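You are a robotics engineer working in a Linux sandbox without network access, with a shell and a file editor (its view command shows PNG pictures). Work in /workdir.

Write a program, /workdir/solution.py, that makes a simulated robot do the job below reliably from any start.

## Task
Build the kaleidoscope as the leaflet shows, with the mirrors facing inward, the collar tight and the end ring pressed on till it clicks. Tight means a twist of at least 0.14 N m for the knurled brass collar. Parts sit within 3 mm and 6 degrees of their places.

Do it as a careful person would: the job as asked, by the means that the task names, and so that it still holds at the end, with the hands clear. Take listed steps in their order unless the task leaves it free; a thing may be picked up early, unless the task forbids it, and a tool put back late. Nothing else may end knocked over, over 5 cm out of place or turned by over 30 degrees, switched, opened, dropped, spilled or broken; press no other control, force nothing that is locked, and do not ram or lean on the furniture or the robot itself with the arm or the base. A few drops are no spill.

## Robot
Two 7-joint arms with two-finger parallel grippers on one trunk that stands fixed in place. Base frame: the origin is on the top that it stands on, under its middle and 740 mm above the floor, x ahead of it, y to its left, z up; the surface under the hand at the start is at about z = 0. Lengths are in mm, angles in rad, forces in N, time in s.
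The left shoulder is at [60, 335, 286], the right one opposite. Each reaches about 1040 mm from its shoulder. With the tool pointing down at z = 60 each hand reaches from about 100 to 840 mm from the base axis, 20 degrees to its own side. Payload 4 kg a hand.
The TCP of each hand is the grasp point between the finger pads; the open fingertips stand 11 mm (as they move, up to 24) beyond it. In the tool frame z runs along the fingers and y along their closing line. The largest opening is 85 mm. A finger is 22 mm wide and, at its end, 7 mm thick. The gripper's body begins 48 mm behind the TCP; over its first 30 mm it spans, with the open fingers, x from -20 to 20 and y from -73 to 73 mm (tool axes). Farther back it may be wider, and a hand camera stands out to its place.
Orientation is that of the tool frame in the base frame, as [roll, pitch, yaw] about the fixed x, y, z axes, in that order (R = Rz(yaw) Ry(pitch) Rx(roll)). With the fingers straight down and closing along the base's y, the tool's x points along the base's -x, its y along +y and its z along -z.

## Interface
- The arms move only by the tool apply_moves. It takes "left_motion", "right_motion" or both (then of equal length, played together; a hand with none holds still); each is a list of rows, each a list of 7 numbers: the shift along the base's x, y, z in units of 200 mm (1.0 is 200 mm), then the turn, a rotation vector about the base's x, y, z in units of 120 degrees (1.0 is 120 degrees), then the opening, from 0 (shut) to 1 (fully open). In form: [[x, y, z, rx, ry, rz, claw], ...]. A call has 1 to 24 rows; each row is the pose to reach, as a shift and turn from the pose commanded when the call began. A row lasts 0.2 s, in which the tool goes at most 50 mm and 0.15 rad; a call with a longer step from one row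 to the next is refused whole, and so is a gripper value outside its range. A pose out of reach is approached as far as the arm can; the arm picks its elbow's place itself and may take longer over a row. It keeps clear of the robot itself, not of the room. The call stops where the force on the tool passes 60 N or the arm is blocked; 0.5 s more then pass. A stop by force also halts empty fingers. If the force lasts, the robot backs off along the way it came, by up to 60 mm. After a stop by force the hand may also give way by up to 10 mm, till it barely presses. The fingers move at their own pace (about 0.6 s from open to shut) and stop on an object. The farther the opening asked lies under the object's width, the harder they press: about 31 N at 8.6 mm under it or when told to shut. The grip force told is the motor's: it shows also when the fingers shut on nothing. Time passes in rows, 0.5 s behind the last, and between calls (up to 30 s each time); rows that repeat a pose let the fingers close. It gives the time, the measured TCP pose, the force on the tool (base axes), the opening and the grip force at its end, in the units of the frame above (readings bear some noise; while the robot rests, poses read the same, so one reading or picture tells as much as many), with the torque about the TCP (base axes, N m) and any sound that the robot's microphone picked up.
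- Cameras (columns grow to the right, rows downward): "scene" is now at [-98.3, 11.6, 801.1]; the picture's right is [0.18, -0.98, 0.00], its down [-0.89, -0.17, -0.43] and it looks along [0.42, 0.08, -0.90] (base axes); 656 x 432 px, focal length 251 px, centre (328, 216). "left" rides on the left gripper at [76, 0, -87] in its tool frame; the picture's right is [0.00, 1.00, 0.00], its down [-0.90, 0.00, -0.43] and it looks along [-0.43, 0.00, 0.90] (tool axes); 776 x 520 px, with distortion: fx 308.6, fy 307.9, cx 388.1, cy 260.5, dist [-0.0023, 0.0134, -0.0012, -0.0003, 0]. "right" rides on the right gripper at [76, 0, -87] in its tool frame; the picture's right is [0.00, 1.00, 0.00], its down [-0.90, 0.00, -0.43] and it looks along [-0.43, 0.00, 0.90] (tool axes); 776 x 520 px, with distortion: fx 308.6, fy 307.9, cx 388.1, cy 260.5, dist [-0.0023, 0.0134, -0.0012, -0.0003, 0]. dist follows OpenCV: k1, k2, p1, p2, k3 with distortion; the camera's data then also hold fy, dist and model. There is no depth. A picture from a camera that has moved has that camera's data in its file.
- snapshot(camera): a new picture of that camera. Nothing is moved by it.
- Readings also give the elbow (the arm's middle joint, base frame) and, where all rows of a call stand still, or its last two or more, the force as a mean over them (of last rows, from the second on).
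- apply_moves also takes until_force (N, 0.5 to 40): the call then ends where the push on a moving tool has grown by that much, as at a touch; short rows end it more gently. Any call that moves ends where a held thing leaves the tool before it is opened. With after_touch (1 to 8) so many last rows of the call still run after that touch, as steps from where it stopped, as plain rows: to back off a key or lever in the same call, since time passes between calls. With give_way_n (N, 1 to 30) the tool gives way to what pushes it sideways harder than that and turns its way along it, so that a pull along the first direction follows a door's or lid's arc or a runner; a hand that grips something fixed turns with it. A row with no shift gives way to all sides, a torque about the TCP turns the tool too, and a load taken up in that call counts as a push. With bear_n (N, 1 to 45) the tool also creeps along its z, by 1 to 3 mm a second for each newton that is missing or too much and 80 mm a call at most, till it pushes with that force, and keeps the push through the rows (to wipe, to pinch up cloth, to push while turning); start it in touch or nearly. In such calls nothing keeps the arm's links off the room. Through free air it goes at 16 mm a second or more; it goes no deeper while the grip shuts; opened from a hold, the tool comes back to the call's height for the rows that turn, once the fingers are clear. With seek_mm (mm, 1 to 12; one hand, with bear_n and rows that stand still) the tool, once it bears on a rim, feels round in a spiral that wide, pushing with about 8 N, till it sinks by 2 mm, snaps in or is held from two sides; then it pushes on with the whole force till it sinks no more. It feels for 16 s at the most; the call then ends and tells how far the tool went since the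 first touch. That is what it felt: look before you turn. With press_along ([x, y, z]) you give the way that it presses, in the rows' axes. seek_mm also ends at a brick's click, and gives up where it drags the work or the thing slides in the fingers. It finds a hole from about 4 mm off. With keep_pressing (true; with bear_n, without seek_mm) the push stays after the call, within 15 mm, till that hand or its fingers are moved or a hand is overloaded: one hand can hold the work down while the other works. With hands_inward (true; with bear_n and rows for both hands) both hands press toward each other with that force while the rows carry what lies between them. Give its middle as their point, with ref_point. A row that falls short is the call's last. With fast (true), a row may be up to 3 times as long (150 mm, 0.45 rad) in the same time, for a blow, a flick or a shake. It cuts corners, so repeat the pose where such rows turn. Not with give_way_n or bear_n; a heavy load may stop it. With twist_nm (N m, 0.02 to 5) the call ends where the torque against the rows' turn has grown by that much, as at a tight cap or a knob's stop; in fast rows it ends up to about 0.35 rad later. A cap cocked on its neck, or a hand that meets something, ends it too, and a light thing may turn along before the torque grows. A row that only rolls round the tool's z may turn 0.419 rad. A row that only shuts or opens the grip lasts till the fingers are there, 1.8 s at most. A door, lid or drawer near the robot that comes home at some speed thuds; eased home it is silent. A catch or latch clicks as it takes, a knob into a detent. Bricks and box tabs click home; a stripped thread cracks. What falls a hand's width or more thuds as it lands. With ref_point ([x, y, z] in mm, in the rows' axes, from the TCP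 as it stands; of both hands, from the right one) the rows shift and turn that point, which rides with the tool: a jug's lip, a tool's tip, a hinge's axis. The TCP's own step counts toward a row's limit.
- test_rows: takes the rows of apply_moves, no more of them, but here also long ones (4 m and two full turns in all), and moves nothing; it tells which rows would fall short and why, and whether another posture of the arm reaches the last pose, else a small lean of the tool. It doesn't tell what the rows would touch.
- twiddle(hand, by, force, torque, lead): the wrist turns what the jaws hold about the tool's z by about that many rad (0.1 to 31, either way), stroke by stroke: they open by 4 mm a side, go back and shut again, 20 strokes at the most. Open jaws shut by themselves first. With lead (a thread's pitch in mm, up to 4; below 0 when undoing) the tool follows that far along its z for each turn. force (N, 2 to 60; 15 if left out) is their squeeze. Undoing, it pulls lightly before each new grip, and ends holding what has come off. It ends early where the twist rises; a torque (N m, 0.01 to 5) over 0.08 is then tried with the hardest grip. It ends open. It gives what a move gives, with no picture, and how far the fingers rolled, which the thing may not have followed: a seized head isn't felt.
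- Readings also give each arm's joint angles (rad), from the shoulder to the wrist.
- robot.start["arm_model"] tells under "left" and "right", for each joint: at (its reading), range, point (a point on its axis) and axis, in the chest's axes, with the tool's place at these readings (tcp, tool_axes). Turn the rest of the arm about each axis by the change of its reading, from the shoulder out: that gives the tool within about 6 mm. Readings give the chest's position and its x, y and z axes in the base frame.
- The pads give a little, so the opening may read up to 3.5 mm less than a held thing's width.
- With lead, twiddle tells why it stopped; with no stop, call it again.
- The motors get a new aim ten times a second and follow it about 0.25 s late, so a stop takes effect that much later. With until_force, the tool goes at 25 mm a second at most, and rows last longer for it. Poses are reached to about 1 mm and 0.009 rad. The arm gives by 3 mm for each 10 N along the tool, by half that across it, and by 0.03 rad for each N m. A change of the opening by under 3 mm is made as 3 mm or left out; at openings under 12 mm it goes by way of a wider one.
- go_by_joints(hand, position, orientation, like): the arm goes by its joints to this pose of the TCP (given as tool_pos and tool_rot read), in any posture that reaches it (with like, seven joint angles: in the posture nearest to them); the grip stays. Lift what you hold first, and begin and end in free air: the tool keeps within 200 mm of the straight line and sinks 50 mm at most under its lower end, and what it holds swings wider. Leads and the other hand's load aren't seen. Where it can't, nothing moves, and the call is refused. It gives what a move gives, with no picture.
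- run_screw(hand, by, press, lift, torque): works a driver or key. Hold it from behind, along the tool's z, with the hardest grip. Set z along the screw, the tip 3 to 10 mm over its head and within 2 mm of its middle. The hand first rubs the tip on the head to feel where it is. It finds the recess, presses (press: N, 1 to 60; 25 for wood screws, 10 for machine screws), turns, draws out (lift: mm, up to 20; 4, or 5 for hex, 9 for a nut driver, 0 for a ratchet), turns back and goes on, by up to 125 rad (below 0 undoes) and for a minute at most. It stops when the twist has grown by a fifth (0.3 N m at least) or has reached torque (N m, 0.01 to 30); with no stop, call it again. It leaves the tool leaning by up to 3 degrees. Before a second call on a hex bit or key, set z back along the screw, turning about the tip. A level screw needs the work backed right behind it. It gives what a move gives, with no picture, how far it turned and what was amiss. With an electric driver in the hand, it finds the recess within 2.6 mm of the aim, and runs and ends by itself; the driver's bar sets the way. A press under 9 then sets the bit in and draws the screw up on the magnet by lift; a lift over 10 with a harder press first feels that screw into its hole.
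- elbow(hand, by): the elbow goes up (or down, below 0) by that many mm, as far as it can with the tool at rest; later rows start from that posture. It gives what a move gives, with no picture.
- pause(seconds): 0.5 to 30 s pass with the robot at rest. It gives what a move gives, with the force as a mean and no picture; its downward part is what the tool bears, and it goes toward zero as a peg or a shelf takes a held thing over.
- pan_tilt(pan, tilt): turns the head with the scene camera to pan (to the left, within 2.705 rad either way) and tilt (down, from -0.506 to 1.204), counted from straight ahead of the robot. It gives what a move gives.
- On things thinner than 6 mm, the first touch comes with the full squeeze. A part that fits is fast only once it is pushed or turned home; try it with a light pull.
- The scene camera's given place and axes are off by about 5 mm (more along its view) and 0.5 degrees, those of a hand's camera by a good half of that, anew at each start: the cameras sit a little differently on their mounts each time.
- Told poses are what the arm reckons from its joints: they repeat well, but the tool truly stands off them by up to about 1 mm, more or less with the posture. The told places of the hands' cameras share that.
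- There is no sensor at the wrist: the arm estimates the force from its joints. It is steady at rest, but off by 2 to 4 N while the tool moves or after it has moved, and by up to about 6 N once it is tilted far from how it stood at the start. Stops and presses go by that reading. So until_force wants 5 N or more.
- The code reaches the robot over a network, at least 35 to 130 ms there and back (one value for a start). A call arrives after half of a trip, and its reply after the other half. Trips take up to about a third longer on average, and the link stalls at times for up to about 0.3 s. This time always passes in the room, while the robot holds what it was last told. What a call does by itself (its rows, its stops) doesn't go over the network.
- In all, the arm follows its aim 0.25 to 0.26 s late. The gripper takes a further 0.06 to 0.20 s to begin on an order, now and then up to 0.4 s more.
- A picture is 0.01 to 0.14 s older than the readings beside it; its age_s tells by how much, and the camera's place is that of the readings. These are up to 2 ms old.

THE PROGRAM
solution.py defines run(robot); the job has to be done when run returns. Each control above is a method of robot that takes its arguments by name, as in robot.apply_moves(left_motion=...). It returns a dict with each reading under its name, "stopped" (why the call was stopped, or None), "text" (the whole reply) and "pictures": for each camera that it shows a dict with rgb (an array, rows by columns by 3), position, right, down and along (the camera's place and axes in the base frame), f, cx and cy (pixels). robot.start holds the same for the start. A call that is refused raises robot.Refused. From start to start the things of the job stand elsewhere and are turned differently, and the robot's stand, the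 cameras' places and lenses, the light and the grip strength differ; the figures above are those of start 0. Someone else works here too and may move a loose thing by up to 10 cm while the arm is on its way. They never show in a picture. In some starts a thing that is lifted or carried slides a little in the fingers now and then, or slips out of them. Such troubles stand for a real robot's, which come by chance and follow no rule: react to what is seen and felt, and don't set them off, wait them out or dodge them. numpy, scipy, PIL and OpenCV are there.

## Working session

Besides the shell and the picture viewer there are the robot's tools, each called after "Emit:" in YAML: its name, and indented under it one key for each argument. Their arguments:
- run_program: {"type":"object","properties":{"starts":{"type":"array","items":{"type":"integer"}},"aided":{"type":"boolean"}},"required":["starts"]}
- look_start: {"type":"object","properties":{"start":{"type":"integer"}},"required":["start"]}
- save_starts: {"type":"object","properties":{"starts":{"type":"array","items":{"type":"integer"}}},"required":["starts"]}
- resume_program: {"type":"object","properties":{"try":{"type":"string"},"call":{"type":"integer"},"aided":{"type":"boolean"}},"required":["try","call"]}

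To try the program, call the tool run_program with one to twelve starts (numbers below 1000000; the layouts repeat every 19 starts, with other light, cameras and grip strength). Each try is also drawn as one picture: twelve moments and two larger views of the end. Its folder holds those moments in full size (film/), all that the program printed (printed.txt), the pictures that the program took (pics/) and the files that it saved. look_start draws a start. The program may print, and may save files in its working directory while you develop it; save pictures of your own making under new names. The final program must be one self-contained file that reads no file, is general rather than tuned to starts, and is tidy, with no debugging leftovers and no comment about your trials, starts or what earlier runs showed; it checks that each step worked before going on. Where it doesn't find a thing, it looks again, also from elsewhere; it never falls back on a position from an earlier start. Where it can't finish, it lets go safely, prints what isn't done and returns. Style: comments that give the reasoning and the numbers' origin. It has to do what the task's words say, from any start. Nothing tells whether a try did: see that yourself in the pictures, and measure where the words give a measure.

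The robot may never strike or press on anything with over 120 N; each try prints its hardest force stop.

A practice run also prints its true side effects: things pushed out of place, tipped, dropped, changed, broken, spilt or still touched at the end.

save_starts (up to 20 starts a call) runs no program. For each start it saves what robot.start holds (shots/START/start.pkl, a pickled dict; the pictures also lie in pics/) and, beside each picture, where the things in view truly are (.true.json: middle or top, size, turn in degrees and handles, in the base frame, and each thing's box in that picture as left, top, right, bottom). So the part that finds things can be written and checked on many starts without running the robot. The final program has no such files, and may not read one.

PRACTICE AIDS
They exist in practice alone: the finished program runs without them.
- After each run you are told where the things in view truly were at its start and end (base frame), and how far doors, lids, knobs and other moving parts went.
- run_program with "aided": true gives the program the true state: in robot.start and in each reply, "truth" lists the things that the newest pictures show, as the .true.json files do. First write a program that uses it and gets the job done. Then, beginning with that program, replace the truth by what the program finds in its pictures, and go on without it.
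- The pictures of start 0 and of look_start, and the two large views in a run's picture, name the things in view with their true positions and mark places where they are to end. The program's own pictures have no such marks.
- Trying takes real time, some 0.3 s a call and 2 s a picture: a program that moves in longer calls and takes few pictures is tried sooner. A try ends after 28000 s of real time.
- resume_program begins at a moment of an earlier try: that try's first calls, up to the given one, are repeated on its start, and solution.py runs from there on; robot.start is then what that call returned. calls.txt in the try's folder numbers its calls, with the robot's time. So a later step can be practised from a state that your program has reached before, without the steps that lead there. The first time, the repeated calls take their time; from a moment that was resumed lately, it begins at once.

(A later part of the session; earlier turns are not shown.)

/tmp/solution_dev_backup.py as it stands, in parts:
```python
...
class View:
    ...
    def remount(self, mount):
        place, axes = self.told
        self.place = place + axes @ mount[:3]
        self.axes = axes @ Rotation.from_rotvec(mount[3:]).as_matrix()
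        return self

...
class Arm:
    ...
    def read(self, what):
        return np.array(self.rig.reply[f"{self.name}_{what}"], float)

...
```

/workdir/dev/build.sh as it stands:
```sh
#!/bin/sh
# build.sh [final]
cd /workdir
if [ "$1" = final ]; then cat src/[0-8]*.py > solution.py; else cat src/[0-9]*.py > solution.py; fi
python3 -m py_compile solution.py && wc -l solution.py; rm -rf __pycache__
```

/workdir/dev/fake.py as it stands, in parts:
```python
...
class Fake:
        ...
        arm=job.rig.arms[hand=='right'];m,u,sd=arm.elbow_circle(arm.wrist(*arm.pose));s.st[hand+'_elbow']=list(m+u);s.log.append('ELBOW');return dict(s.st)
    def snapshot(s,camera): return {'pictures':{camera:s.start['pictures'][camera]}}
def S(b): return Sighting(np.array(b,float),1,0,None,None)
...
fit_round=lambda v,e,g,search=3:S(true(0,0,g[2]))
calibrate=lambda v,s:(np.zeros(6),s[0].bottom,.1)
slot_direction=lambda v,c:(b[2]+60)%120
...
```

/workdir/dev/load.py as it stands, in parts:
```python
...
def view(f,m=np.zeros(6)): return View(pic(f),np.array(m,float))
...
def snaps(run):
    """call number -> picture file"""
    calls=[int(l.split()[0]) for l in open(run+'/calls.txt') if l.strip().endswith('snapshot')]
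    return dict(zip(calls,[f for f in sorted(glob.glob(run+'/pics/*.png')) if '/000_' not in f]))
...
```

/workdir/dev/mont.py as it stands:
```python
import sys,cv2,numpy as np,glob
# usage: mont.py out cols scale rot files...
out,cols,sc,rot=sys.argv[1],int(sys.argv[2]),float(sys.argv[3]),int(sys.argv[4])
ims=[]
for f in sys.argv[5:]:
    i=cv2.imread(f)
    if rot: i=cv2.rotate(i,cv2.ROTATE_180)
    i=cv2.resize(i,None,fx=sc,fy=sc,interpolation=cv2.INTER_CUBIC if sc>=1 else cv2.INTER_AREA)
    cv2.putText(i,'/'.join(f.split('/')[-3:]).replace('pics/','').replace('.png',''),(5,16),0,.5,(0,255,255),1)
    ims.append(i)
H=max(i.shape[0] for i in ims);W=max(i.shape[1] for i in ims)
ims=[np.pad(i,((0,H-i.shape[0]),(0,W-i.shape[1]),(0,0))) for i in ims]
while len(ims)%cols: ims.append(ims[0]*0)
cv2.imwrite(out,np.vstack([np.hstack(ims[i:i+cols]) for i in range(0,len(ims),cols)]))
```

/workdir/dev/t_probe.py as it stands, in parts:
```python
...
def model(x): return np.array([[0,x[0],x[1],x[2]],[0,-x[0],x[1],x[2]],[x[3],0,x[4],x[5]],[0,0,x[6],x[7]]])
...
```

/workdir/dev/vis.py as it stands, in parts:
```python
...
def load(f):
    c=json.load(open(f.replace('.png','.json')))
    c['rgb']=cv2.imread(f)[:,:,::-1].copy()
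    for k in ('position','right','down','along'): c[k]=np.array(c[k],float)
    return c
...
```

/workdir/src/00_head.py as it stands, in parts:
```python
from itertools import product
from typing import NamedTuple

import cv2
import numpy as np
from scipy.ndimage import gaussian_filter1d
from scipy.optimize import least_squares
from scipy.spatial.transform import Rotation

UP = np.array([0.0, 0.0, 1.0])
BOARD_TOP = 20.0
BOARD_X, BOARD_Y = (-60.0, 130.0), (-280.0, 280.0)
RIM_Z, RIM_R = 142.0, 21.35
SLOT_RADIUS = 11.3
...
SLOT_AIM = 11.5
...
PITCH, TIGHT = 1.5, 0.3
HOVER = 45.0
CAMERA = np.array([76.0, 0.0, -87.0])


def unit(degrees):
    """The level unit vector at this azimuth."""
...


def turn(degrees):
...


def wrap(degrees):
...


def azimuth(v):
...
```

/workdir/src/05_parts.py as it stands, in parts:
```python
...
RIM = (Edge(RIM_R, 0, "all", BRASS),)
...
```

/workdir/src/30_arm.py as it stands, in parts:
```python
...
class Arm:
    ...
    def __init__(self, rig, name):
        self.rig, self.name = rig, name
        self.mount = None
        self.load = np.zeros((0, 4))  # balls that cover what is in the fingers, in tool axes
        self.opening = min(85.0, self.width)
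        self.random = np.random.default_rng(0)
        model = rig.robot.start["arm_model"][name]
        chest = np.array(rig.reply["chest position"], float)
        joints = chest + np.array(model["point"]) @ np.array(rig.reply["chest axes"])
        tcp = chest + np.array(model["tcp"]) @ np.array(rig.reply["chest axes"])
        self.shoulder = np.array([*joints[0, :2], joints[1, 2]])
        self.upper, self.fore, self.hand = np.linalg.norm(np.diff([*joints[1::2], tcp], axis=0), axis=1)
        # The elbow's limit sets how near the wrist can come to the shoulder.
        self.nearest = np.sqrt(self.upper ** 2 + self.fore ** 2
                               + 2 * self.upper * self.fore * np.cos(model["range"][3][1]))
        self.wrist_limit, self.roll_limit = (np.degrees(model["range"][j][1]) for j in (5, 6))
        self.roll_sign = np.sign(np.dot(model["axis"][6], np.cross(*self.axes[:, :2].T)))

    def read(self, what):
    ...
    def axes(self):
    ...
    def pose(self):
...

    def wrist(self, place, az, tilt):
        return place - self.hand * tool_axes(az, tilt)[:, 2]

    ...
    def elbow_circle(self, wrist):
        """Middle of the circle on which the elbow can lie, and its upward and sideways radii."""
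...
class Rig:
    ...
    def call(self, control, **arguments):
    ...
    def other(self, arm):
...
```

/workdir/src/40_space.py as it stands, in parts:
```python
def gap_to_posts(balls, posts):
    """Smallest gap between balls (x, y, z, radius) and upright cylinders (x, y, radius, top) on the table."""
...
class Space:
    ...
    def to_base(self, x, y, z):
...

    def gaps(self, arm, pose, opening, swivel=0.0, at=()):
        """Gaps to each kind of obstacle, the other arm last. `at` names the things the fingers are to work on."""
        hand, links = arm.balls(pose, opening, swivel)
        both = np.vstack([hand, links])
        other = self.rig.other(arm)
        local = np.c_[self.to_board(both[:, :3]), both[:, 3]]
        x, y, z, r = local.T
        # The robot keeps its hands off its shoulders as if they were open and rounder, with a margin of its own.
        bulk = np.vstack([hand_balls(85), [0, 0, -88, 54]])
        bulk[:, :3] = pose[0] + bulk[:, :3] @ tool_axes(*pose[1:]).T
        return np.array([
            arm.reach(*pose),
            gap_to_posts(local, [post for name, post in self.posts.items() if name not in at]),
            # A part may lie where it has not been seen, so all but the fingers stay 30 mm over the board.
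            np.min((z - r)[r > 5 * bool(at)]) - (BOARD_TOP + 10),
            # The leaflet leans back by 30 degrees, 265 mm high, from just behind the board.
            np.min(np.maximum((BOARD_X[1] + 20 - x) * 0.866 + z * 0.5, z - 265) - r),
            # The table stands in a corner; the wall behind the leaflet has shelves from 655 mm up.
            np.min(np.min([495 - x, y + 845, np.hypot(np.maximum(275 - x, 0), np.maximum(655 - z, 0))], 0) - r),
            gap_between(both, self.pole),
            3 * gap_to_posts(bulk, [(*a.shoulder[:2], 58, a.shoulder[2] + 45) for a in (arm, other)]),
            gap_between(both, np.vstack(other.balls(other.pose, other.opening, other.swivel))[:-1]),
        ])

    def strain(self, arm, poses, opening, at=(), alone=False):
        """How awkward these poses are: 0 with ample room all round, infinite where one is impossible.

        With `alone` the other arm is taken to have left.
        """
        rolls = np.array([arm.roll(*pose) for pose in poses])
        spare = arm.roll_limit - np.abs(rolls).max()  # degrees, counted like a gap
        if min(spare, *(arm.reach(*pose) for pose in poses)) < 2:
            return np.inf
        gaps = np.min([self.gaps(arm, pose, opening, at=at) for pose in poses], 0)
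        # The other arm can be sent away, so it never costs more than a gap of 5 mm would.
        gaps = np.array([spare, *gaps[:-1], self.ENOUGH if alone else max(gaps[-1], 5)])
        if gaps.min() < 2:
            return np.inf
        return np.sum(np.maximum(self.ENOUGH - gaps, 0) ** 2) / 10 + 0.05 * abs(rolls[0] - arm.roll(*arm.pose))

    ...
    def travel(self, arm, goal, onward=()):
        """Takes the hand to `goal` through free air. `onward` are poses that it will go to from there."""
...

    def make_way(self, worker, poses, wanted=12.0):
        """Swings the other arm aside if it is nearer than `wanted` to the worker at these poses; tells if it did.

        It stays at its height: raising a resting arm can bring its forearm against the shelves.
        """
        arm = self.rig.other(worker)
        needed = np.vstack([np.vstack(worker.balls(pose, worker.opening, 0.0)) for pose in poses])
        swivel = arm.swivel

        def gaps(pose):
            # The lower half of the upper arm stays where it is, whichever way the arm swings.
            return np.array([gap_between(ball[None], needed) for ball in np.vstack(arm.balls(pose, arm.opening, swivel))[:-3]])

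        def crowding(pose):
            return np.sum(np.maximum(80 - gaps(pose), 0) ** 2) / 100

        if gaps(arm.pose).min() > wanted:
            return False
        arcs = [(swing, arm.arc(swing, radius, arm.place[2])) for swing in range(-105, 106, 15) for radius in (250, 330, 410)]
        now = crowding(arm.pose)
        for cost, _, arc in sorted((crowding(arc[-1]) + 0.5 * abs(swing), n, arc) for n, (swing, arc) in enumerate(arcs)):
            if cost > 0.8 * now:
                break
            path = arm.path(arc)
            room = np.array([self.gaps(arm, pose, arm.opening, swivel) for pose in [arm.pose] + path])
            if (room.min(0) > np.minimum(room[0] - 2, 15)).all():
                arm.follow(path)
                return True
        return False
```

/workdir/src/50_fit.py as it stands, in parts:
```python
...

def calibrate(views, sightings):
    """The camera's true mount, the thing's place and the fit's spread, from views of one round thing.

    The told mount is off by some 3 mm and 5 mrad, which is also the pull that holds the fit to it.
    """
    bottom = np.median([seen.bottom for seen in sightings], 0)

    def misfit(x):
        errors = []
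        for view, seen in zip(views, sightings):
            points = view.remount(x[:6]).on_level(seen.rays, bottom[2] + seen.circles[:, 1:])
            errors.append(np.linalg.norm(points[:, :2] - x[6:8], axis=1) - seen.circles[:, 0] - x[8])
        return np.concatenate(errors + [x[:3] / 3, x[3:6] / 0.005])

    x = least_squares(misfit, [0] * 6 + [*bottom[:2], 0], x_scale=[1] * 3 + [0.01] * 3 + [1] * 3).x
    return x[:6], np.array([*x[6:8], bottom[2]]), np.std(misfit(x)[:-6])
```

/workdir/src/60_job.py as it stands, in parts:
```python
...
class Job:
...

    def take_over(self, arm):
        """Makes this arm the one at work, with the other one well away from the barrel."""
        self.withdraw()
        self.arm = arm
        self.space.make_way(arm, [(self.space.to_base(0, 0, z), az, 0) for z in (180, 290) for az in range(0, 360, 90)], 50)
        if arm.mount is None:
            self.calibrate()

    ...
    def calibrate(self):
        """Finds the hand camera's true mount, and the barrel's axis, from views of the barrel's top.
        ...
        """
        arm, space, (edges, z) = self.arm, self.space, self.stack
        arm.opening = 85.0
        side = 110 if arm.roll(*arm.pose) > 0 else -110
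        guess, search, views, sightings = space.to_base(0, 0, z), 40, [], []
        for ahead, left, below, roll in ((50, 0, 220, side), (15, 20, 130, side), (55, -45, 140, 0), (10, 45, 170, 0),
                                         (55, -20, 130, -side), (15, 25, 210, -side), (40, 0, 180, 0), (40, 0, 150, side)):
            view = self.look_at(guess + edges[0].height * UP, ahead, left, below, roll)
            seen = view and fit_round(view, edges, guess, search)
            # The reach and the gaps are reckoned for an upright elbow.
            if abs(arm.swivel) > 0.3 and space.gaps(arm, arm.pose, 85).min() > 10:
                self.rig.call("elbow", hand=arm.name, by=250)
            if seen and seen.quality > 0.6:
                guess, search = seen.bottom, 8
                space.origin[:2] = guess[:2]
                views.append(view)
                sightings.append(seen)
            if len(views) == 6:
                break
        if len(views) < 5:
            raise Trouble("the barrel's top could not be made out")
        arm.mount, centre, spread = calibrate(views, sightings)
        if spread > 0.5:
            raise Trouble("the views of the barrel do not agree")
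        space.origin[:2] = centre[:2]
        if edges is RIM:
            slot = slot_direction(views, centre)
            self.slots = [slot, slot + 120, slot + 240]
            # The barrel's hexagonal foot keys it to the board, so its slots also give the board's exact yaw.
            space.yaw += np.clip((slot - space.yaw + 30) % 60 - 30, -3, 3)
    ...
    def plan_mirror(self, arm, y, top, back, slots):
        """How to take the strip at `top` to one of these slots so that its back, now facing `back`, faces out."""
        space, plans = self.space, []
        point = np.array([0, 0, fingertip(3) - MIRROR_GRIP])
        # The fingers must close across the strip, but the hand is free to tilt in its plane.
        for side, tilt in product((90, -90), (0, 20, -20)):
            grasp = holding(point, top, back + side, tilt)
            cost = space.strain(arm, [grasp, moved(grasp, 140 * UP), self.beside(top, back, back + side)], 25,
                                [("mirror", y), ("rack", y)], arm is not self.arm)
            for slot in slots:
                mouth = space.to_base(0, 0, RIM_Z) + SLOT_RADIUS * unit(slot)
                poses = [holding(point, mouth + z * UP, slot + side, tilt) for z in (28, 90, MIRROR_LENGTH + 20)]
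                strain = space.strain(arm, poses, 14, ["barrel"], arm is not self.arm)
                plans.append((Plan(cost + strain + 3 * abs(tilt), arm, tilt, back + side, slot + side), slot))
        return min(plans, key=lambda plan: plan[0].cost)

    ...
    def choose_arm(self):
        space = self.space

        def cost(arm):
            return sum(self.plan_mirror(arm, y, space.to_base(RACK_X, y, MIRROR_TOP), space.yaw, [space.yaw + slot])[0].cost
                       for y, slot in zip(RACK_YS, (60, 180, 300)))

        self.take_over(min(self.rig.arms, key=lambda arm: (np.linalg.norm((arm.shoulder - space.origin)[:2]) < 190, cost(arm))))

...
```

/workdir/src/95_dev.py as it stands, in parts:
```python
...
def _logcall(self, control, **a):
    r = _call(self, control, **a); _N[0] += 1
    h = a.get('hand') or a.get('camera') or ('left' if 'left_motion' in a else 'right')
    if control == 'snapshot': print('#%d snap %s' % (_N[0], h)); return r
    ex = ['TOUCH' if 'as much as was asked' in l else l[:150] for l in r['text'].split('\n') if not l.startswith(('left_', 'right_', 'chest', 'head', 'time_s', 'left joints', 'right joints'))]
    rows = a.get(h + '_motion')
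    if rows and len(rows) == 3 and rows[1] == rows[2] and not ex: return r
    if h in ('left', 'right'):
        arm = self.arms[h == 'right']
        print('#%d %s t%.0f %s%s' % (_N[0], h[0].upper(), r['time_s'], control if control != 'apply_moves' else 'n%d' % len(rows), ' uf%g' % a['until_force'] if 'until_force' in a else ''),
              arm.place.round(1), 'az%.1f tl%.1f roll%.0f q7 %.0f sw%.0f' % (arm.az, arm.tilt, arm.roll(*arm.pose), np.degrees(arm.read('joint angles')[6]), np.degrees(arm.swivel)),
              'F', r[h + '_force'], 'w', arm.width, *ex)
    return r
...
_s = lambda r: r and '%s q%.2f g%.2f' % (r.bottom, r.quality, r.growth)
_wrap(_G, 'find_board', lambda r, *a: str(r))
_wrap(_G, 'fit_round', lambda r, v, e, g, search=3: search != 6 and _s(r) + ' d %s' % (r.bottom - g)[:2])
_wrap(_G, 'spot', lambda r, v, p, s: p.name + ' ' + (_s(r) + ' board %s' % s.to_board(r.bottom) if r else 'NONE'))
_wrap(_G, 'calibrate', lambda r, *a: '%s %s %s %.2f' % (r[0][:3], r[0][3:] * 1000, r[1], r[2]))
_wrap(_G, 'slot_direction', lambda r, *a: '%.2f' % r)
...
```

View /tmp/m.png

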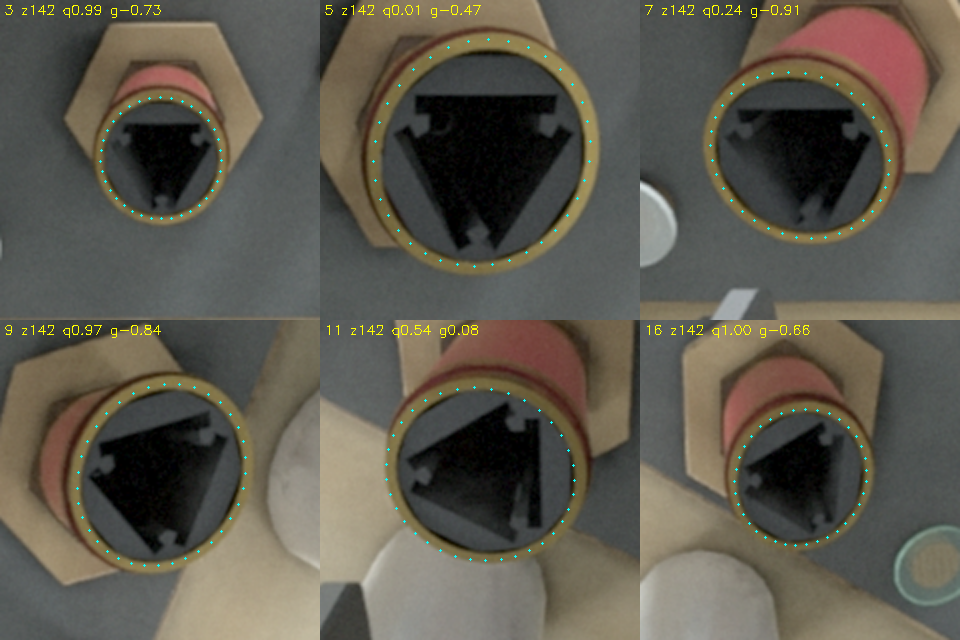

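View /workdir/runs/023_start2/film/11_36s.png

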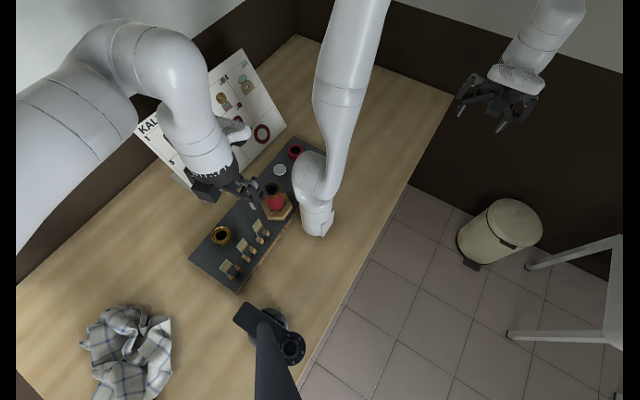

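```bash
cd /workdir; cat > dev/sub.py <<'EOF'
def sub(f, a, b):
    f='/workdir/src/'+f if '/' not in f else f
    s=open(f).read(); assert s.count(a)==1, (f,s.count(a),a); open(f,'w').write(s.replace(a,b))
EOF
python3 - <<'EOF'
exec(open('/workdir/dev/sub.py').read())
sub('40_space.py',"[0, 0, -88, 54]","[0, 0, -88, 60]")
sub('40_space.py','''            3 * gap_to_posts(bulk, [(*a.shoulder[:2], 58, a.shoulder[2] + 45) for a in (arm, other)]),''',
'''            # A shoulder is 58 mm thick towards its own hand; the other one may turn its 66 mm bulge this way.
            3 * gap_to_posts(bulk, [(*a.shoulder[:2], r, a.shoulder[2] + 50) for a, r in ((arm, 58), (other, 66))]),''')
sub('60_job.py',"product((90, -90), (0, 20, -20))","product((90, -90), (0, 20, 30))")
sub('60_job.py','''            seen = view and fit_round(view, edges, guess, search)
''','''            # The camera's error along its view makes the top look up to 10 mm nearer or farther than it is.
            seen = view and max((fit_round(view, edges, guess + error * UP, search) for error in (0, -5, 5, -10, 10)),
                                key=lambda seen: seen.quality - 0.3 * abs(seen.growth))
''')
sub('60_job.py','''                guess, search = seen.bottom, 8
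''','''                guess, search = np.array([*seen.bottom[:2], z]), 10
''')
sub('60_job.py',"calibrate(views, sightings)","calibrate(views, sightings, guess)")
sub('50_fit.py',"def calibrate(views, sightings):","def calibrate(views, sightings, bottom):")
sub('50_fit.py','''    bottom = np.median([seen.bottom for seen in sightings], 0)

''','')
sub('/workdir/dev/fake.py',"calibrate=lambda v,s:","calibrate=lambda v,s,g:")
sub('95_dev.py',"search != 6 and _s(r)","search < 6 and _s(r)")
sub('95_dev.py',"'%s %s %s %.2f' % (r[0][:3], r[0][3:] * 1000, r[1], r[2]))","'%s %s %s %.2f' % (r[0][:3], r[0][3:] * 1000, r[1], r[2]) + ''.join('\\n        ' + _s(s) for s in a[1]))")
EOF
python3 - <<'EOF'
exec(open('/workdir/dev/load.py').read())
import time
for run,g in (('runs/023_start2',[190,-295,142.]),('runs/020_start9',[195,-295,142.])):
  S=snaps(run);vs=[];ss=[];guess=np.array(g);search=40
  for c in sorted(S)[:6]:
    w=view(S[c]);t=time.time()
    s=max((fit_round(w,RIM,guess+e*UP,search) for e in (0,-5,5,-10,10)),key=lambda s:s.quality-.3*abs(s.growth))
    print(c,s.bottom,'%.2f %.2f %.1fs'%(s.quality,s.growth,time.time()-t));guess=np.array([*s.bottom[:2],142]);search=10;vs.append(w);ss.append(s)
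  m,c,sp=calibrate(vs,ss,guess);print(m[:3],m[3:]*1000,c,sp)
  for w in vs:
    s=fit_round(w.remount(m),RIM,c);print('   ',s.bottom,s.quality,s.growth)
EOF
dev/build.sh; python3 dev/fake.py 0 5 2 9 14 15 17 | cut -c1-420
```

```text
3 [ 190.69 -298.79  132.  ] 1.00 0.17 0.4s
5 [ 190.08 -298.77  137.  ] 1.00 -0.32 0.1s
7 [ 191.4  -299.39  132.  ] 1.00 0.36 0.1s
9 [ 189.98 -300.2   137.  ] 1.00 -0.27 0.1s
11 [ 191.74 -300.11  137.  ] 1.00 -0.34 0.1s
16 [ 190.56 -300.17  137.  ] 1.00 -0.17 0.1s
[-1.22  2.42 -5.95] [-4.26  1.24  1.45] [ 190.43 -299.48  142.  ] 0.134321729170122
    [ 190.55 -299.6   142.  ] 1.0 -0.1357421510531501
    [ 190.5  -299.54  142.  ] 1.0 -0.07234765078385974
    [ 190.3  -299.31  142.  ] 1.0 -0.12244894768587856
    [ 190.36 -299.54  142.  ] 1.0 -0.07685755897421077
    [ 190.32 -299.5   142.  ] 1.0 -0.06505758816185324
    [ 190.52 -299.39  142.  ] 1.0 -0.0059154582523338025
3 [ 190.51 -300.18  137.  ] 1.00 0.11 0.4s
5 [ 189.85 -300.56  142.  ] 1.00 -0.31 0.1s
7 [ 189.67 -300.15  142.  ] 1.00 -0.29 0.1s
9 [ 189.78 -300.76  137.  ] 1.00 0.28 0.1s
12 [ 191.66 -299.47  142.  ] 1.00 -0.32 0.1s
15 [ 190.34 -300.78  137.  ] 1.00 0.23 0.1s
[ 0.53  0.77 -0.45] [-1.53 -1.79 -1.42] [ 190.64 -300.12  142.  ] 0.12596198090672828
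    [ 190.5  -300.03  142.  ] 1.0 -0.286007578781713
    [ 190.63 -300.21  142.  ] 1.0 -0.1912177071437195
    [ 190.78 -300.21  142.  ] 1.0 -0.13874355504516384
    [ 190.59 -300.04  142.  ] 1.0 -0.2650910741747729
    [ 190.78 -300.12  142.  ] 1.0 -0.1732392995332355
    [ 190.59 -300.12  142.  ] 1.0 -0.18405035866756447
1433 solution.py
start 0 The kaleidoscope is built.
   t 288 cpu 3 [ 25.  99.  99.  40. 184.  44. 161. 144.] q7 147 m l t0 c4 | m l t0 c7 | m l t0 c13 | colla l t0 c0 | twiddle 150 from roll 90 | clear l t5 c7 | chip  l t0 c2 | frost l t0 c0 | end r l t0 c1
start 5 The kaleidoscope is built.
   t 290 cpu 3 [ 26.  99.  99.  44. 184.  47.  97. 232.] q7 151 m l t0 c4 | m l t0 c8 | m l t0 c14 | colla l t0 c0 | twiddle 150 from roll 70 | clear l t20 c22 | chip  l t15 c18 | frost l t0 c0 | end r l t0 c0
start 2 Stopped at collar: the hand has no room to turn it. Not done: collar, clear pane, chip dish, frosted pane, end ring.
   t 138 cpu 3 [ 8. 99. 99.  9. 16. 73.  3. 33.] q7 167 WAY [-204. -644.  334.] | m l t0 c6 | m l t0 c67 | m l t30 c177 | colla r t25 c69 | WAY [121.   6. 290.] | colla r t25 c37
start 9 Stopped at collar: the hand has no room to turn it. Not done: collar, clear pane, chip dish, frosted pane, end ring.
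   t 133 cpu 3 [ 8. 99. 99.  8. 15. 73.  2. 28.] q7 167 WAY [ 192. -542.  393.] | m l t0 c6 | m l t0 c67 | m l t30 c178 | colla r t25 c72 | WAY [122.   6. 290.] | colla r t25 c37
start 14 Stopped at collar: the hand has no room to turn it. Not done: collar, clear pane, chip dish, frosted pane, end ring.
   t 136 cpu 4 [ 8. 99. 99.  8. 16. 73.  3. 27.] q7 170 WAY [-121. -698.  306.] | m l t0 c6 | m l t0 c68 | m l t30 c177 | colla r t25 c68 | WAY [121.   6. 290.] | colla r t25 c36
start 15 Stopped at collar: the hand has no room to turn it. Not done: collar, clear pane, chip dish, frosted pane, end ring.
   t 142 cpu 4 [ 8. 99. 99.  9. 13. 73.  2. 33.] q7 214 WAY [ 355. -479.  350.] | ELBOW | m l t0 c6 | m l t0 c67 | m l t30 c178 | colla r t25 c72 | WAY [122.   6. 290.] | ELBOW | colla r t25 c37
start 17 Stopped at collar: the hand has no room to turn it. Not done: collar, clear pane, chip dish, frosted pane, end ring.
   t 132 cpu 4 [ 8. 99. 99.  8. 16. 73.  3. 25.] q7 170 WAY [ 172. -554.  395.] | m l t0 c6 | m l t0 c66 | m l t30 c176 | colla r t25 c70 | WAY [122.   6. 290.] | colla r t25 c37
```

```bash
cd /workdir; python3 - <<'EOF'
import pickle,numpy as np
np.set_printoptions(precision=2,suppress=True,linewidth=170)
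for n in (2,9,14,15,17):
    st=pickle.load(open(f'shots/{n}/start.pkl','rb'))
    m=st['arm_model']['right']
    print(n,st['right_tool_pos'],st['right_elbow'],np.degrees(st['right_joint angles']).round(),'L',st['left_tool_pos'],np.degrees(st['left_joint angles']).round())
print(np.array(m['range']),np.array(m['axis']),m['at'])
EOF
python3 dev/mont.py /tmp/m.png 3 0.66 0 shots/{2,9,14,15,17,21}/pics/000_scene.png
```

```text
2 [412.1, -625.8, 333.5] [194.8, -401.2, 678.0] [ -25.   21.   23.   77.   -8.   84. -133.] L [535.6, -89.5, 285.5] [ 41.  50.   0.  33.  -0.  97. 139.]
9 [367.3, -401.5, 392.8] [59.8, -335.1, 707.0] [  -9.    0.    5.   91.    0.   89. -167.] L [538.0, -77.0, 284.7] [ 42.  48.   7.  36.  -5.  95. 142.]
14 [406.8, -633.2, 305.6] [183.2, -421.0, 678.0] [ -35.   21.   10.   81.   -4.   79. -135.] L [537.1, -83.1, 284.8] [ 38.  50. -12.  34.   9.  96. 136.]
15 [373.5, -395.2, 350.1] [117.1, -573.1, 624.9] [101. -37.  68.  99.  34.  96. 146.] L [541.3, -50.7, 285.3] [ 32.  47. -20.  42.  15.  93. 135.]
17 [349.1, -521.0, 395.2] [88.1, -346.2, 704.8] [ -20.    4.   15.   86.   -1.   90. -145.] L [536.5, -88.2, 284.9] [ 38.  50. -11.  33.   9.  97. 136.]
[[-3.05  3.05]
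 [-2.2   2.2 ]
 [-3.05  3.05]
 [ 0.03  2.53]
 [-3.05  3.05]
 [-2.04  2.04]
 [-3.05  3.05]] [[ 0.    0.    1.  ]
 [ 0.34  0.94  0.  ]
 [-0.07  0.02 -1.  ]
 [ 0.57  0.82 -0.02]
 [-0.82  0.57  0.  ]
 [ 0.57  0.82 -0.  ]
 [-0.    0.    1.  ]] [-0.34261, 0.07051, 0.26878, 1.50412, -0.01815, 1.56818, -2.52985]
```

View /tmp/m.png

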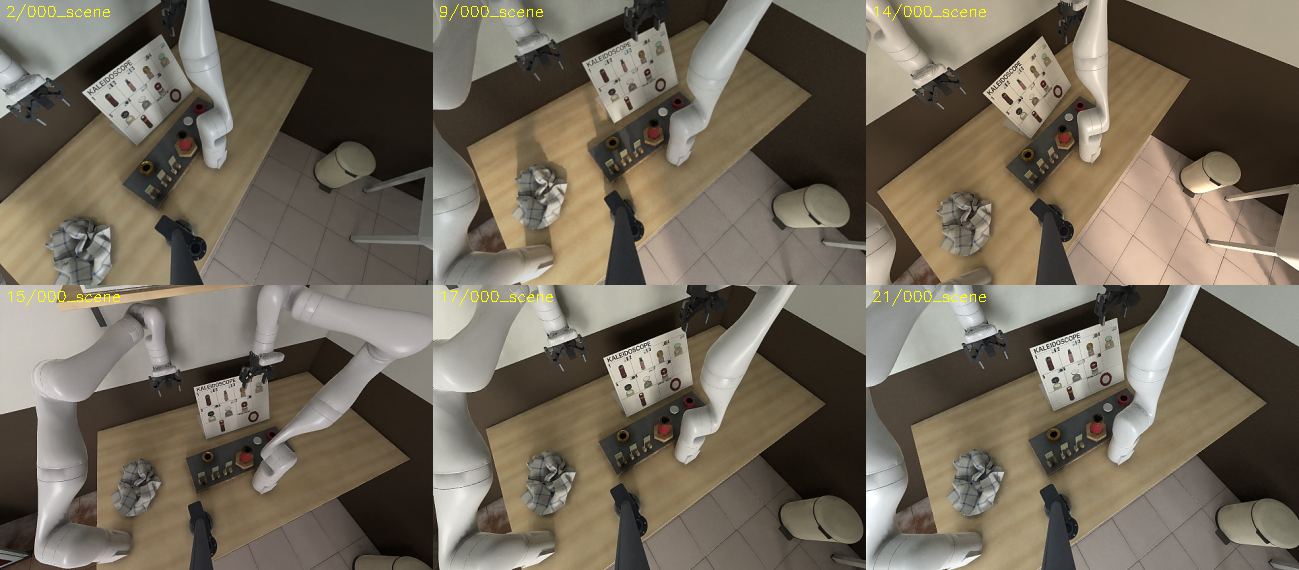

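```bash
cd /workdir; python3 - <<'EOF'
import pickle,numpy as np,glob
np.set_printoptions(precision=0,suppress=True,linewidth=170)
for n in sorted(int(d.split('/')[1]) for d in glob.glob('shots/*')):
    st=pickle.load(open(f'shots/{n}/start.pkl','rb'))
    k='B' if n%19 in (2,9,14,15,17) else 'A2' if n%19 in (5,6,8,11,18) else 'A1'
    f=lambda a:' '.join('%4d'%x for x in a)
    print('%2d %2s L'%(n,k),f(st['left_tool_pos']),'|',f(np.degrees(st['left_joint angles'])),'   R',f(st['right_tool_pos']),'|',f(np.degrees(st['right_joint angles'])))
EOF
```

```text
 0 A1 L  417  468  362 |    5    9   32   86   -5   85 -152    R  364 -257  244 | -103  -21  -94  112  -22   67 -162
 1 A1 L  420  465  367 |   -2    9   22   85   -3   85 -155    R  363 -257  244 | -106  -43  -72  112  -41   85 -135
 2  B L  535  -89  285 |   41   49    0   33    0   97  138    R  412 -625  333 |  -25   20   22   76   -8   83 -132
 3 A1 L  381  523  347 |   -3    9   33   90   -4   81 -142    R  364 -257  244 | -108  -47  -69  112  -44   88 -131
 4 A1 L  421  464  325 |    8   11   35   92   -6   78 -151    R  363 -257  245 | -103  -20  -94  112  -22   67 -162
 5 A2 L  377  535  368 |   -8    9   30   86   -4   86 -141    R  363 -258  244 |   55  -17   32  138   26   29  138
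 6 A2 L  365  509  370 |  -10    5   22   89   -2   85 -146    R  376    3  284 |  -94  -40 -100   81  140  -89   -9
 7 A1 L  414  486  386 |   11   11   45   81   -8   89 -146    R  364 -258  244 | -104  -38  -77  112  -38   80 -141
 8 A2 L  437  466  372 |    7   12   36   81   -7   87 -151    R  363 -257  244 |   55  -17   32  138   26   29  138
 9  B L  538  -77  284 |   42   48    6   36   -4   95  141    R  367 -401  392 |   -8    0    4   90    0   89 -166
10 A1 L  397  573  366 |  -12   14   31   80   -7   87 -136    R  363 -257  244 | -103  -21  -94  112  -22   67 -162
11 A2 L  445  606  309 |  -19   23   25   77  -10   80 -135    R  375   18  285 |  -93  -42  -99   79  138  -91   -9
12 A1 L  374  559  355 |  -18   10   22   86   -4   83 -139    R  364 -257  244 | -103  -27  -87  112  -29   71 -154
13 A1 L  394  488  370 |   -2    7   26   87   -3   85 -150    R  363 -257  244 | -106  -43  -72  112  -41   85 -135
14  B L  537  -83  284 |   37   49  -11   34    8   96  135    R  406 -633  305 |  -34   21    9   80   -3   78 -135
15  B L  541  -50  285 |   31   46  -20   41   14   93  135    R  373 -395  350 |  100  -37   68   98   34   95  146
16 A1 L  369  508  393 |   -3    5   30   85   -2   89 -145    R  363 -257  244 | -104  -38  -77  112  -38   80 -141
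17  B L  536  -88  284 |   38   50  -11   33    8   96  135    R  349 -521  395 |  -19    4   15   86    0   89 -145
18 A2 L  357  544  380 |  -18    6   20   85   -2   87 -141    R  364 -257  244 |   61  -18   36  138   30   30  132
19 A1 L  395  561  326 |  -15   13   25   87   -6   79 -138    R  363 -257  244 | -104  -38  -77  112  -38   80 -141
20 A1 L  317  332  408 |   69  -17   49   96   13   94  160    R  364 -257  244 | -104  -38  -77  112  -38   80 -141
21  B L  540  -58  284 |   33   47  -16   40   11   93  135    R  397 -484  380 |    7    8   39   85   -5   88 -148
22 A1 L  372  477  367 |    0    4   28   91   -2   84 -151    R  364 -257  244 | -103  -21  -94  112  -22   67 -161
23 A1 L  400  482  381 |   -2    7   25   85   -3   87 -151    R  364 -257  244 | -106  -43  -72  112  -41   85 -135
24 A2 L  422  463  388 |   -5    9   18   81   -3   89 -156    R  363 -257  243 |   55  -17   32  138   26   29  138
25 A2 L  438  610  315 |  -17   23   30   77  -11   82 -132    R  363 -257  244 |  -57  -22  -46  136  -45   39 -139
26 A1 L  362  525  380 |   -9    6   27   86   -2   87 -143    R  364 -257  244 | -106  -43  -72  112  -41   85 -135
27 A2 L  394  496  319 |    1    9   33   94   -5   77 -147    R  374   33  284 |  -94  -42 -102   77  138  -90  -13
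28  B L  539  -66  284 |   39   47    0   38    0   94  140    R  342 -525  363 |  -17    3   18   92   -1   83 -143
29 A1 L  402  542  333 |   -6   13   32   87   -7   80 -139    R  363 -257  244 | -104  -38  -77  112  -38   80 -141
30 A2 L  469  530  320 |    0   22   38   80  -13   82 -140    R  363 -258  244 |  -51  -19  -44  136  -41   36 -144
31 A1 L  399  482  392 |   -2    7   25   82   -3   90 -151    R  363 -257  243 | -106  -43  -72  112  -41   85 -136
32 A1 L  451  468  390 |    7   15   37   76   -8   91 -151    R  373   44  310 |  -94  -45  -94   72  133  -99  -12
33  B L  540  -55  305 |   33   47  -15   36   11   97  136    R  407 -476  401 |    7    9   37   80   -5   91 -150
34  B L  543  -11  284 |   30   41  -10   50    6   88  141    R  499 -532  304 |    0   27   42   76  -18   82 -139
35 A1 L  366  515  370 |   -6    6   28   88   -2   85 -145    R  364 -257  244 | -105  -38  -77  112  -38   80 -141
36  B L  543  -29  285 |   28   44  -22   46   15   91  135    R  393 -488  314 |   10    9   42   96   -6   76 -146
37 A2 L  422  464  325 |    0   10   25   91   -4   78 -154    R  363 -257  244 |   55  -17   32  138   26   29  138
40  B L  543  -13  284 |   28   42  -16   49   11   89  138    R  370 -398  360 |   98  -35   68   97   32   96  149
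```

```bash
cd /workdir; python3 - <<'EOF'
exec(open('/workdir/dev/sub.py').read())
sub('30_arm.py','''        self.roll_sign = np.sign(np.dot(model["axis"][6], np.cross(*self.axes[:, :2].T)))
''','''        # The arms are mirror images, so their joints count opposite ways.
        self.foot_sign = np.sign(model["axis"][0][2])
        self.roll_sign = np.sign(np.dot(model["axis"][6], np.cross(*self.axes[:, :2].T)))
''')
sub('30_arm.py','''    def wrist(self, place, az, tilt):''','''    def girth(self, place):
        """How far from the foot's axis the robot keeps a hand at `place`: more along the shoulder's hinge."""
        off = np.radians(azimuth(place - self.shoulder)) - self.foot_sign * self.read("joint angles")[0]
        return SHOULDER + 10 * np.sin(off) ** 2

    def wrist(self, place, az, tilt):''')
sub('00_head.py',"HOVER = 45.0\n","HOVER = 45.0\nSHOULDER = 56.0\n")
sub('40_space.py','''            # A shoulder is 58 mm thick towards its own hand; the other one may turn its 66 mm bulge this way.
            3 * gap_to_posts(bulk, [(*a.shoulder[:2], r, a.shoulder[2] + 50) for a, r in ((arm, 58), (other, 66))]),''',
'''            3 * gap_to_posts(bulk, [(*a.shoulder[:2], radius, a.shoulder[2] + 50) for a, radius in
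                                    ((arm, SHOULDER + 2), (other, SHOULDER + 1 if alone else other.girth(pose[0])))]),''')
sub('40_space.py',"def gaps(self, arm, pose, opening, swivel=0.0, at=()):","def gaps(self, arm, pose, opening, swivel=0.0, at=(), alone=False):")
sub('40_space.py',"self.gaps(arm, pose, opening, at=at) for","self.gaps(arm, pose, opening, 0.0, at, alone) for")
sub('40_space.py','''    def make_way(self''','''    def stand_aside(self, arm):
        """Parks an arm whose foot is next to the barrel: the hand to one side, the shoulder's slim side to the barrel."""
        facing = azimuth(self.origin - arm.shoulder)
        side = np.sign(wrap(azimuth(arm.shoulder) - facing))
        place = arm.shoulder * [1, 1, 0] + 280 * unit(facing + 85 * side) + np.clip(arm.place[2], 290, 340) * UP
        self.travel(arm, (place, facing + 85 * side + 180, 0))
        # The upper arm stands nearly upright here, so the foot can turn without the hand.
        foot, twist = arm.foot_sign * np.radians([facing + 15 * side, -70 * side])
        self.rig.call("go_by_joints", hand=arm.name, position=arm.place.tolist(), orientation=arm.read("tool_rot").tolist(),
                      like=[foot, -0.2, twist, 1.75, 0.0, 1.57, 0.0])

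    def make_way(self''')
sub('60_job.py','''        self.arm = arm
        self.space.make_way(arm, [(self.space.to_base(0, 0, z), az, 0) for z in (180, 290) for az in range(0, 360, 90)], 50)
''','''        self.arm, space, other = arm, self.space, self.rig.other(arm)
        if self.beside_barrel(other):
            space.stand_aside(other)
        else:
            space.make_way(arm, [(space.to_base(0, 0, z), az, 0) for z in (180, 290) for az in range(0, 360, 90)], 50)
''')
sub('60_job.py','''    def take_over(self, arm):''','''    def beside_barrel(self, arm):
        """Whether this arm's foot stands so near the barrel that its shoulder cramps a hand there."""
        return np.linalg.norm((arm.shoulder - self.space.origin)[:2]) < 190

    def take_over(self, arm):''')
sub('60_job.py',"(np.linalg.norm((arm.shoulder - space.origin)[:2]) < 190, cost(arm))","(self.beside_barrel(arm), cost(arm))")
sub('/workdir/dev/fake.py','''    def snapshot(''','''    def go_by_joints(s,hand,like,**k):
        s.st[hand+'_joint angles']=list(like);arm=job.rig.arms[hand=='right'];m,u,sd=arm.elbow_circle(arm.wrist(*arm.pose));s.st[hand+'_elbow']=list(m+u*.99+sd*.1);s.log.append('JOINTS');return dict(s.st)
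    def snapshot(''')
sub('95_dev.py',"'F', r[h + '_force']","np.degrees(arm.read('joint angles')[:6]).round() if h == 'right' or control != 'apply_moves' else '', 'F', r[h + '_force']")
EOF
dev/build.sh; python3 dev/fake.py 0 5 20 2 9 14 15 17 34 40 | cut -c1-420
```

```text
1459 solution.py
start 0 The kaleidoscope is built.
   t 288 cpu 3 [ 25.  99.  99.  40. 184.  44. 161. 144.] q7 147 m l t0 c4 | m l t0 c7 | m l t0 c13 | colla l t0 c0 | twiddle 150 from roll 90 | clear l t5 c7 | chip  l t0 c2 | frost l t0 c0 | end r l t0 c1
start 5 The kaleidoscope is built.
   t 290 cpu 3 [ 26.  99.  99.  44. 184.  47.  97. 232.] q7 151 m l t0 c4 | m l t0 c8 | m l t0 c14 | colla l t0 c0 | twiddle 150 from roll 70 | clear l t20 c22 | chip  l t15 c18 | frost l t0 c0 | end r l t0 c0
start 20 The kaleidoscope is built.
   t 293 cpu 3 [ 26.  99.  99.  40. 184.  44. 161.  26.] q7 152 ELBOW | m l t0 c4 | m l t0 c7 | m l t0 c13 | colla l t0 c0 | twiddle 150 from roll 90 | clear l t5 c7 | chip  l t0 c2 | frost l t0 c0 | end r l t0 c1
start 2 The kaleidoscope is built.
   t 359 cpu 5 [ 5. 99. 99.  9. 16. 71.  8. 22.] q7 167 JOINTS | m l t0 c7 | m l t0 c67 | m l t20 c107 | colla l t0 c11 | twiddle 120 from roll 140 | clear r t25 c55 | WAY [113.  86. 290.] | clear r t25 c36 | chip  r t25 c32 | frost r t5 c11 | end r r t0 c8
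start 9 The kaleidoscope is built.
   t 360 cpu 6 [ 6. 99. 99.  8. 15. 71.  8. 22.] q7 165 JOINTS | m l t0 c7 | m l t0 c67 | m l t20 c108 | colla l t0 c11 | twiddle 120 from roll 140 | clear r t25 c55 | WAY [114.  86. 290.] | clear r t25 c36 | chip  r t25 c32 | frost r t5 c11 | end r r t0 c7
start 14 The kaleidoscope is built.
   t 358 cpu 7 [ 6. 99. 99.  8. 16. 71.  9. 22.] q7 170 JOINTS | m l t0 c7 | m l t0 c68 | m l t20 c107 | colla l t0 c11 | twiddle 120 from roll 140 | clear r t25 c55 | WAY [113.  86. 290.] | clear r t25 c36 | chip  r t25 c32 | frost r t5 c10 | end r r t0 c7
start 15 The kaleidoscope is built.
   t 366 cpu 7 [ 5. 99. 99.  9. 13. 71.  8. 22.] q7 174 JOINTS | ELBOW | m l t0 c7 | m l t0 c67 | m l t20 c108 | colla l t0 c11 | twiddle 120 from roll 140 | clear r t25 c55 | WAY [114.  86. 290.] | clear r t25 c35 | chip  r t25 c33 | frost r t5 c10 | end r r t0 c7
start 17 The kaleidoscope is built.
   t 359 cpu 5 [ 6. 99. 99.  8. 16. 71.  8. 22.] q7 170 JOINTS | m l t0 c7 | m l t0 c66 | m l t20 c107 | colla l t0 c11 | twiddle 120 from roll 140 | clear r t25 c55 | WAY [114.  86. 290.] | clear r t25 c36 | chip  r t25 c32 | frost r t5 c11 | end r r t0 c7
start 34 The kaleidoscope is built.
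   t 359 cpu 5 [ 5. 99. 99.  7. -3. 72.  8. 22.] q7 171 JOINTS | m l t0 c7 | m l t0 c67 | m l t20 c107 | colla l t0 c11 | twiddle 120 from roll 140 | clear r t25 c55 | WAY [113.  86. 290.] | clear r t25 c36 | chip  r t25 c32 | frost r t5 c11 | end r r t0 c8
start 40 The kaleidoscope is built.
   t 364 cpu 5 [ 6. 99. 99.  8. 10. 71.  8. 22.] q7 173 JOINTS | m l t0 c7 | m l t0 c68 | m l t20 c107 | colla l t0 c11 | twiddle 120 from roll 140 | clear r t25 c55 | WAY [113.  86. 290.] | clear r t25 c36 | chip  r t25 c32 | frost r t5 c11 | end r r t0 c7
```

Emit:
run_program:
  starts: [2]

```text
start 2: the program crashed; ended at 73 s after 43 calls; force stops 0; side effects: scope mirror2 is still touched; picture: runs/024_start2/film.png
truly, at the start (base frame, mm): mirror strip middle [165.0, -65.0, 81.0], turned -90.0 degrees; mirror strip middle [165.0, -130.0, 81.0], turned -90.0 degrees; mirror strip middle [165.0, -195.0, 81.0], turned -90.0 degrees; frosted round pane middle [260.0, -415.0, 40.0], turned 0.0 degrees; knurled brass collar middle [270.0, -130.0, 35.0], turned 0.0 degrees; red end ring middle [260.0, -510.0, 32.0], turned 0.0 degrees; kaleidoscope leaflet middle [483.0, -409.0, 133.0], turned -94.0 degrees
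truly, at the end (base frame, mm): mirror strip middle [165.0, -65.0, 81.0], turned -90.0 degrees; mirror strip middle [165.0, -130.0, 81.0], turned -89.0 degrees; mirror strip middle [196.0, -290.0, 93.0], turned -30.0 degrees; clear round pane middle [170.0, -415.0, 40.0], turned 0.0 degrees; glass chip dish middle [170.0, -510.0, 28.0], turned 0.0 degrees; frosted round pane middle [260.0, -415.0, 40.0], turned 0.0 degrees; knurled brass collar middle [270.0, -130.0, 35.0], turned 0.0 degrees; red end ring middle [260.0, -510.0, 32.0], turned 0.0 degrees; kaleidoscope barrel middle [190.0, -300.0, 81.0], turned -90.0 degrees; kaleidoscope work board middle [225.0, -300.0, 24.0], turned -90.0 degrees; checked cloth middle [293.0, 225.0, 21.0], its own corners [[407.0, 249.0, 1.0], [330.0, 149.0, 1.0], [250.0, 213.0, 31.0], [277.0, 357.0, 1.0]], 27% lying open; kaleidoscope leaflet middle [483.0, -409.0, 133.0], turned -94.0 degrees
n1 [ 194.5 -288.7  178.4] az-210.2 tl-0.2 roll48 q7 -41 sw10  F [0.4, -0.8, -0.4] w 14.1
#29 L t54 n1 [ 194.2 -288.7  208.3] az-210.1 tl-0.3 roll48 q7 -42 sw10  F [1.6, -1.3, 0.2] w 14.1
#30 snap left
    find_strip [-0.23  0.26  0.  ] 
    plan_mirror left cost 65 tilt 0 pick -90 put 210 slot 300 
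#31 L t58 n16 [ 195.9 -145.3  205.6] az-90.1 tl0.3 roll164 q7 -142 sw25  F [-0.9, 0.3, -0.9] w 24.9
#32 snap left
    find_strip [-0.03 -0.08  0.  ] 
    shows_blue True 
#33 L t60 n2 [ 164.3 -129.1  176.6] az-90.1 tl-0.1 roll167 q7 -144 sw24  F [0.1, 0.9, 0.0] w 24.9
#34 L t62 n7 uf6 [ 165.9 -130.   150.9] az-90.2 tl-0.1 roll167 q7 -142 sw25  F [-0.2, 2.6, 2.2] w 24.9
    settle #34 err [ 0.57  0.6  -0.59] 
#35 L t63 n1 [ 165.6 -130.   150.7] az-90.2 tl-0.1 roll167 q7 -141 sw25  F [-0.9, 2.6, 2.2] w 2.9
#36 L t65 n9 [ 166.1 -129.8  226.7] az-90.2 tl-0.1 roll167 q7 -146 sw24  F [0.1, 1.0, 0.7] w 0.0 stopped in row 7 (left hand): the held thing left the tool; the commanded pose is now the measured one
#37 L t66 n1 [ 166.3 -129.8  226.5] az-90.2 tl-0.1 roll167 q7 -146 sw24  F [0.2, 0.9, 0.9] w 12.7
!!! MISS it slipped out of the fingers
#38 L t67 n1 [ 166.1 -129.8  229.9] az-90.2 tl-0.1 roll167 q7 -146 sw24  F [-0.1, 1.1, 0.5] w 12.7
    plan_mirror left cost 59 tilt 0 pick -90 put 210 slot 300 
#39 L t68 n1 [ 195.1 -145.5  205.2] az-90.2 tl-0.2 roll164 q7 -142 sw26  F [-1.2, 0.2, 1.1] w 24.9
#40 snap left
    find_strip [ 0.26 -0.38  0.  ] 
    shows_blue True 
#41 L t70 n2 [ 165.3 -129.4  176.8] az-89.5 tl0.3 roll168 q7 -144 sw24  F [-1.8, -0.5, 1.8] w 24.9
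#42 L t72 n7 uf6 [ 165.1 -130.1  151.1] az-89.5 tl0.2 roll168 q7 -142 sw25  F [-2.4, 0.9, 1.2] w 24.9
    settle #42 err [ 0.43  0.05 -0.39] 
#43 L t73 n1 [ 164.9 -130.1  151.1] az-89.5 tl0.2 roll168 q7 -142 sw25  F [-2.8, 0.9, 1.1] w 2.9
Traceback (most recent call last):
  File "solution.py", line 1382, in run
    job.attempt(*step)
    ~~~~~~~~~~~^^^^^^^
  File "solution.py", line 1079, in attempt
    return step(*arguments)
  File "solution.py", line 1179, in fit_mirror
    plan, slot, top = self.take_mirror(y)
                      ~~~~~~~~~~~~~~~~^^^
  File "solution.py", line 1146, in take_mirror
    del space.posts["mirror", y]
        ~~~~~~~~~~~^^^^^^^^^^^^^
KeyError: ('mirror', 170.0)
```

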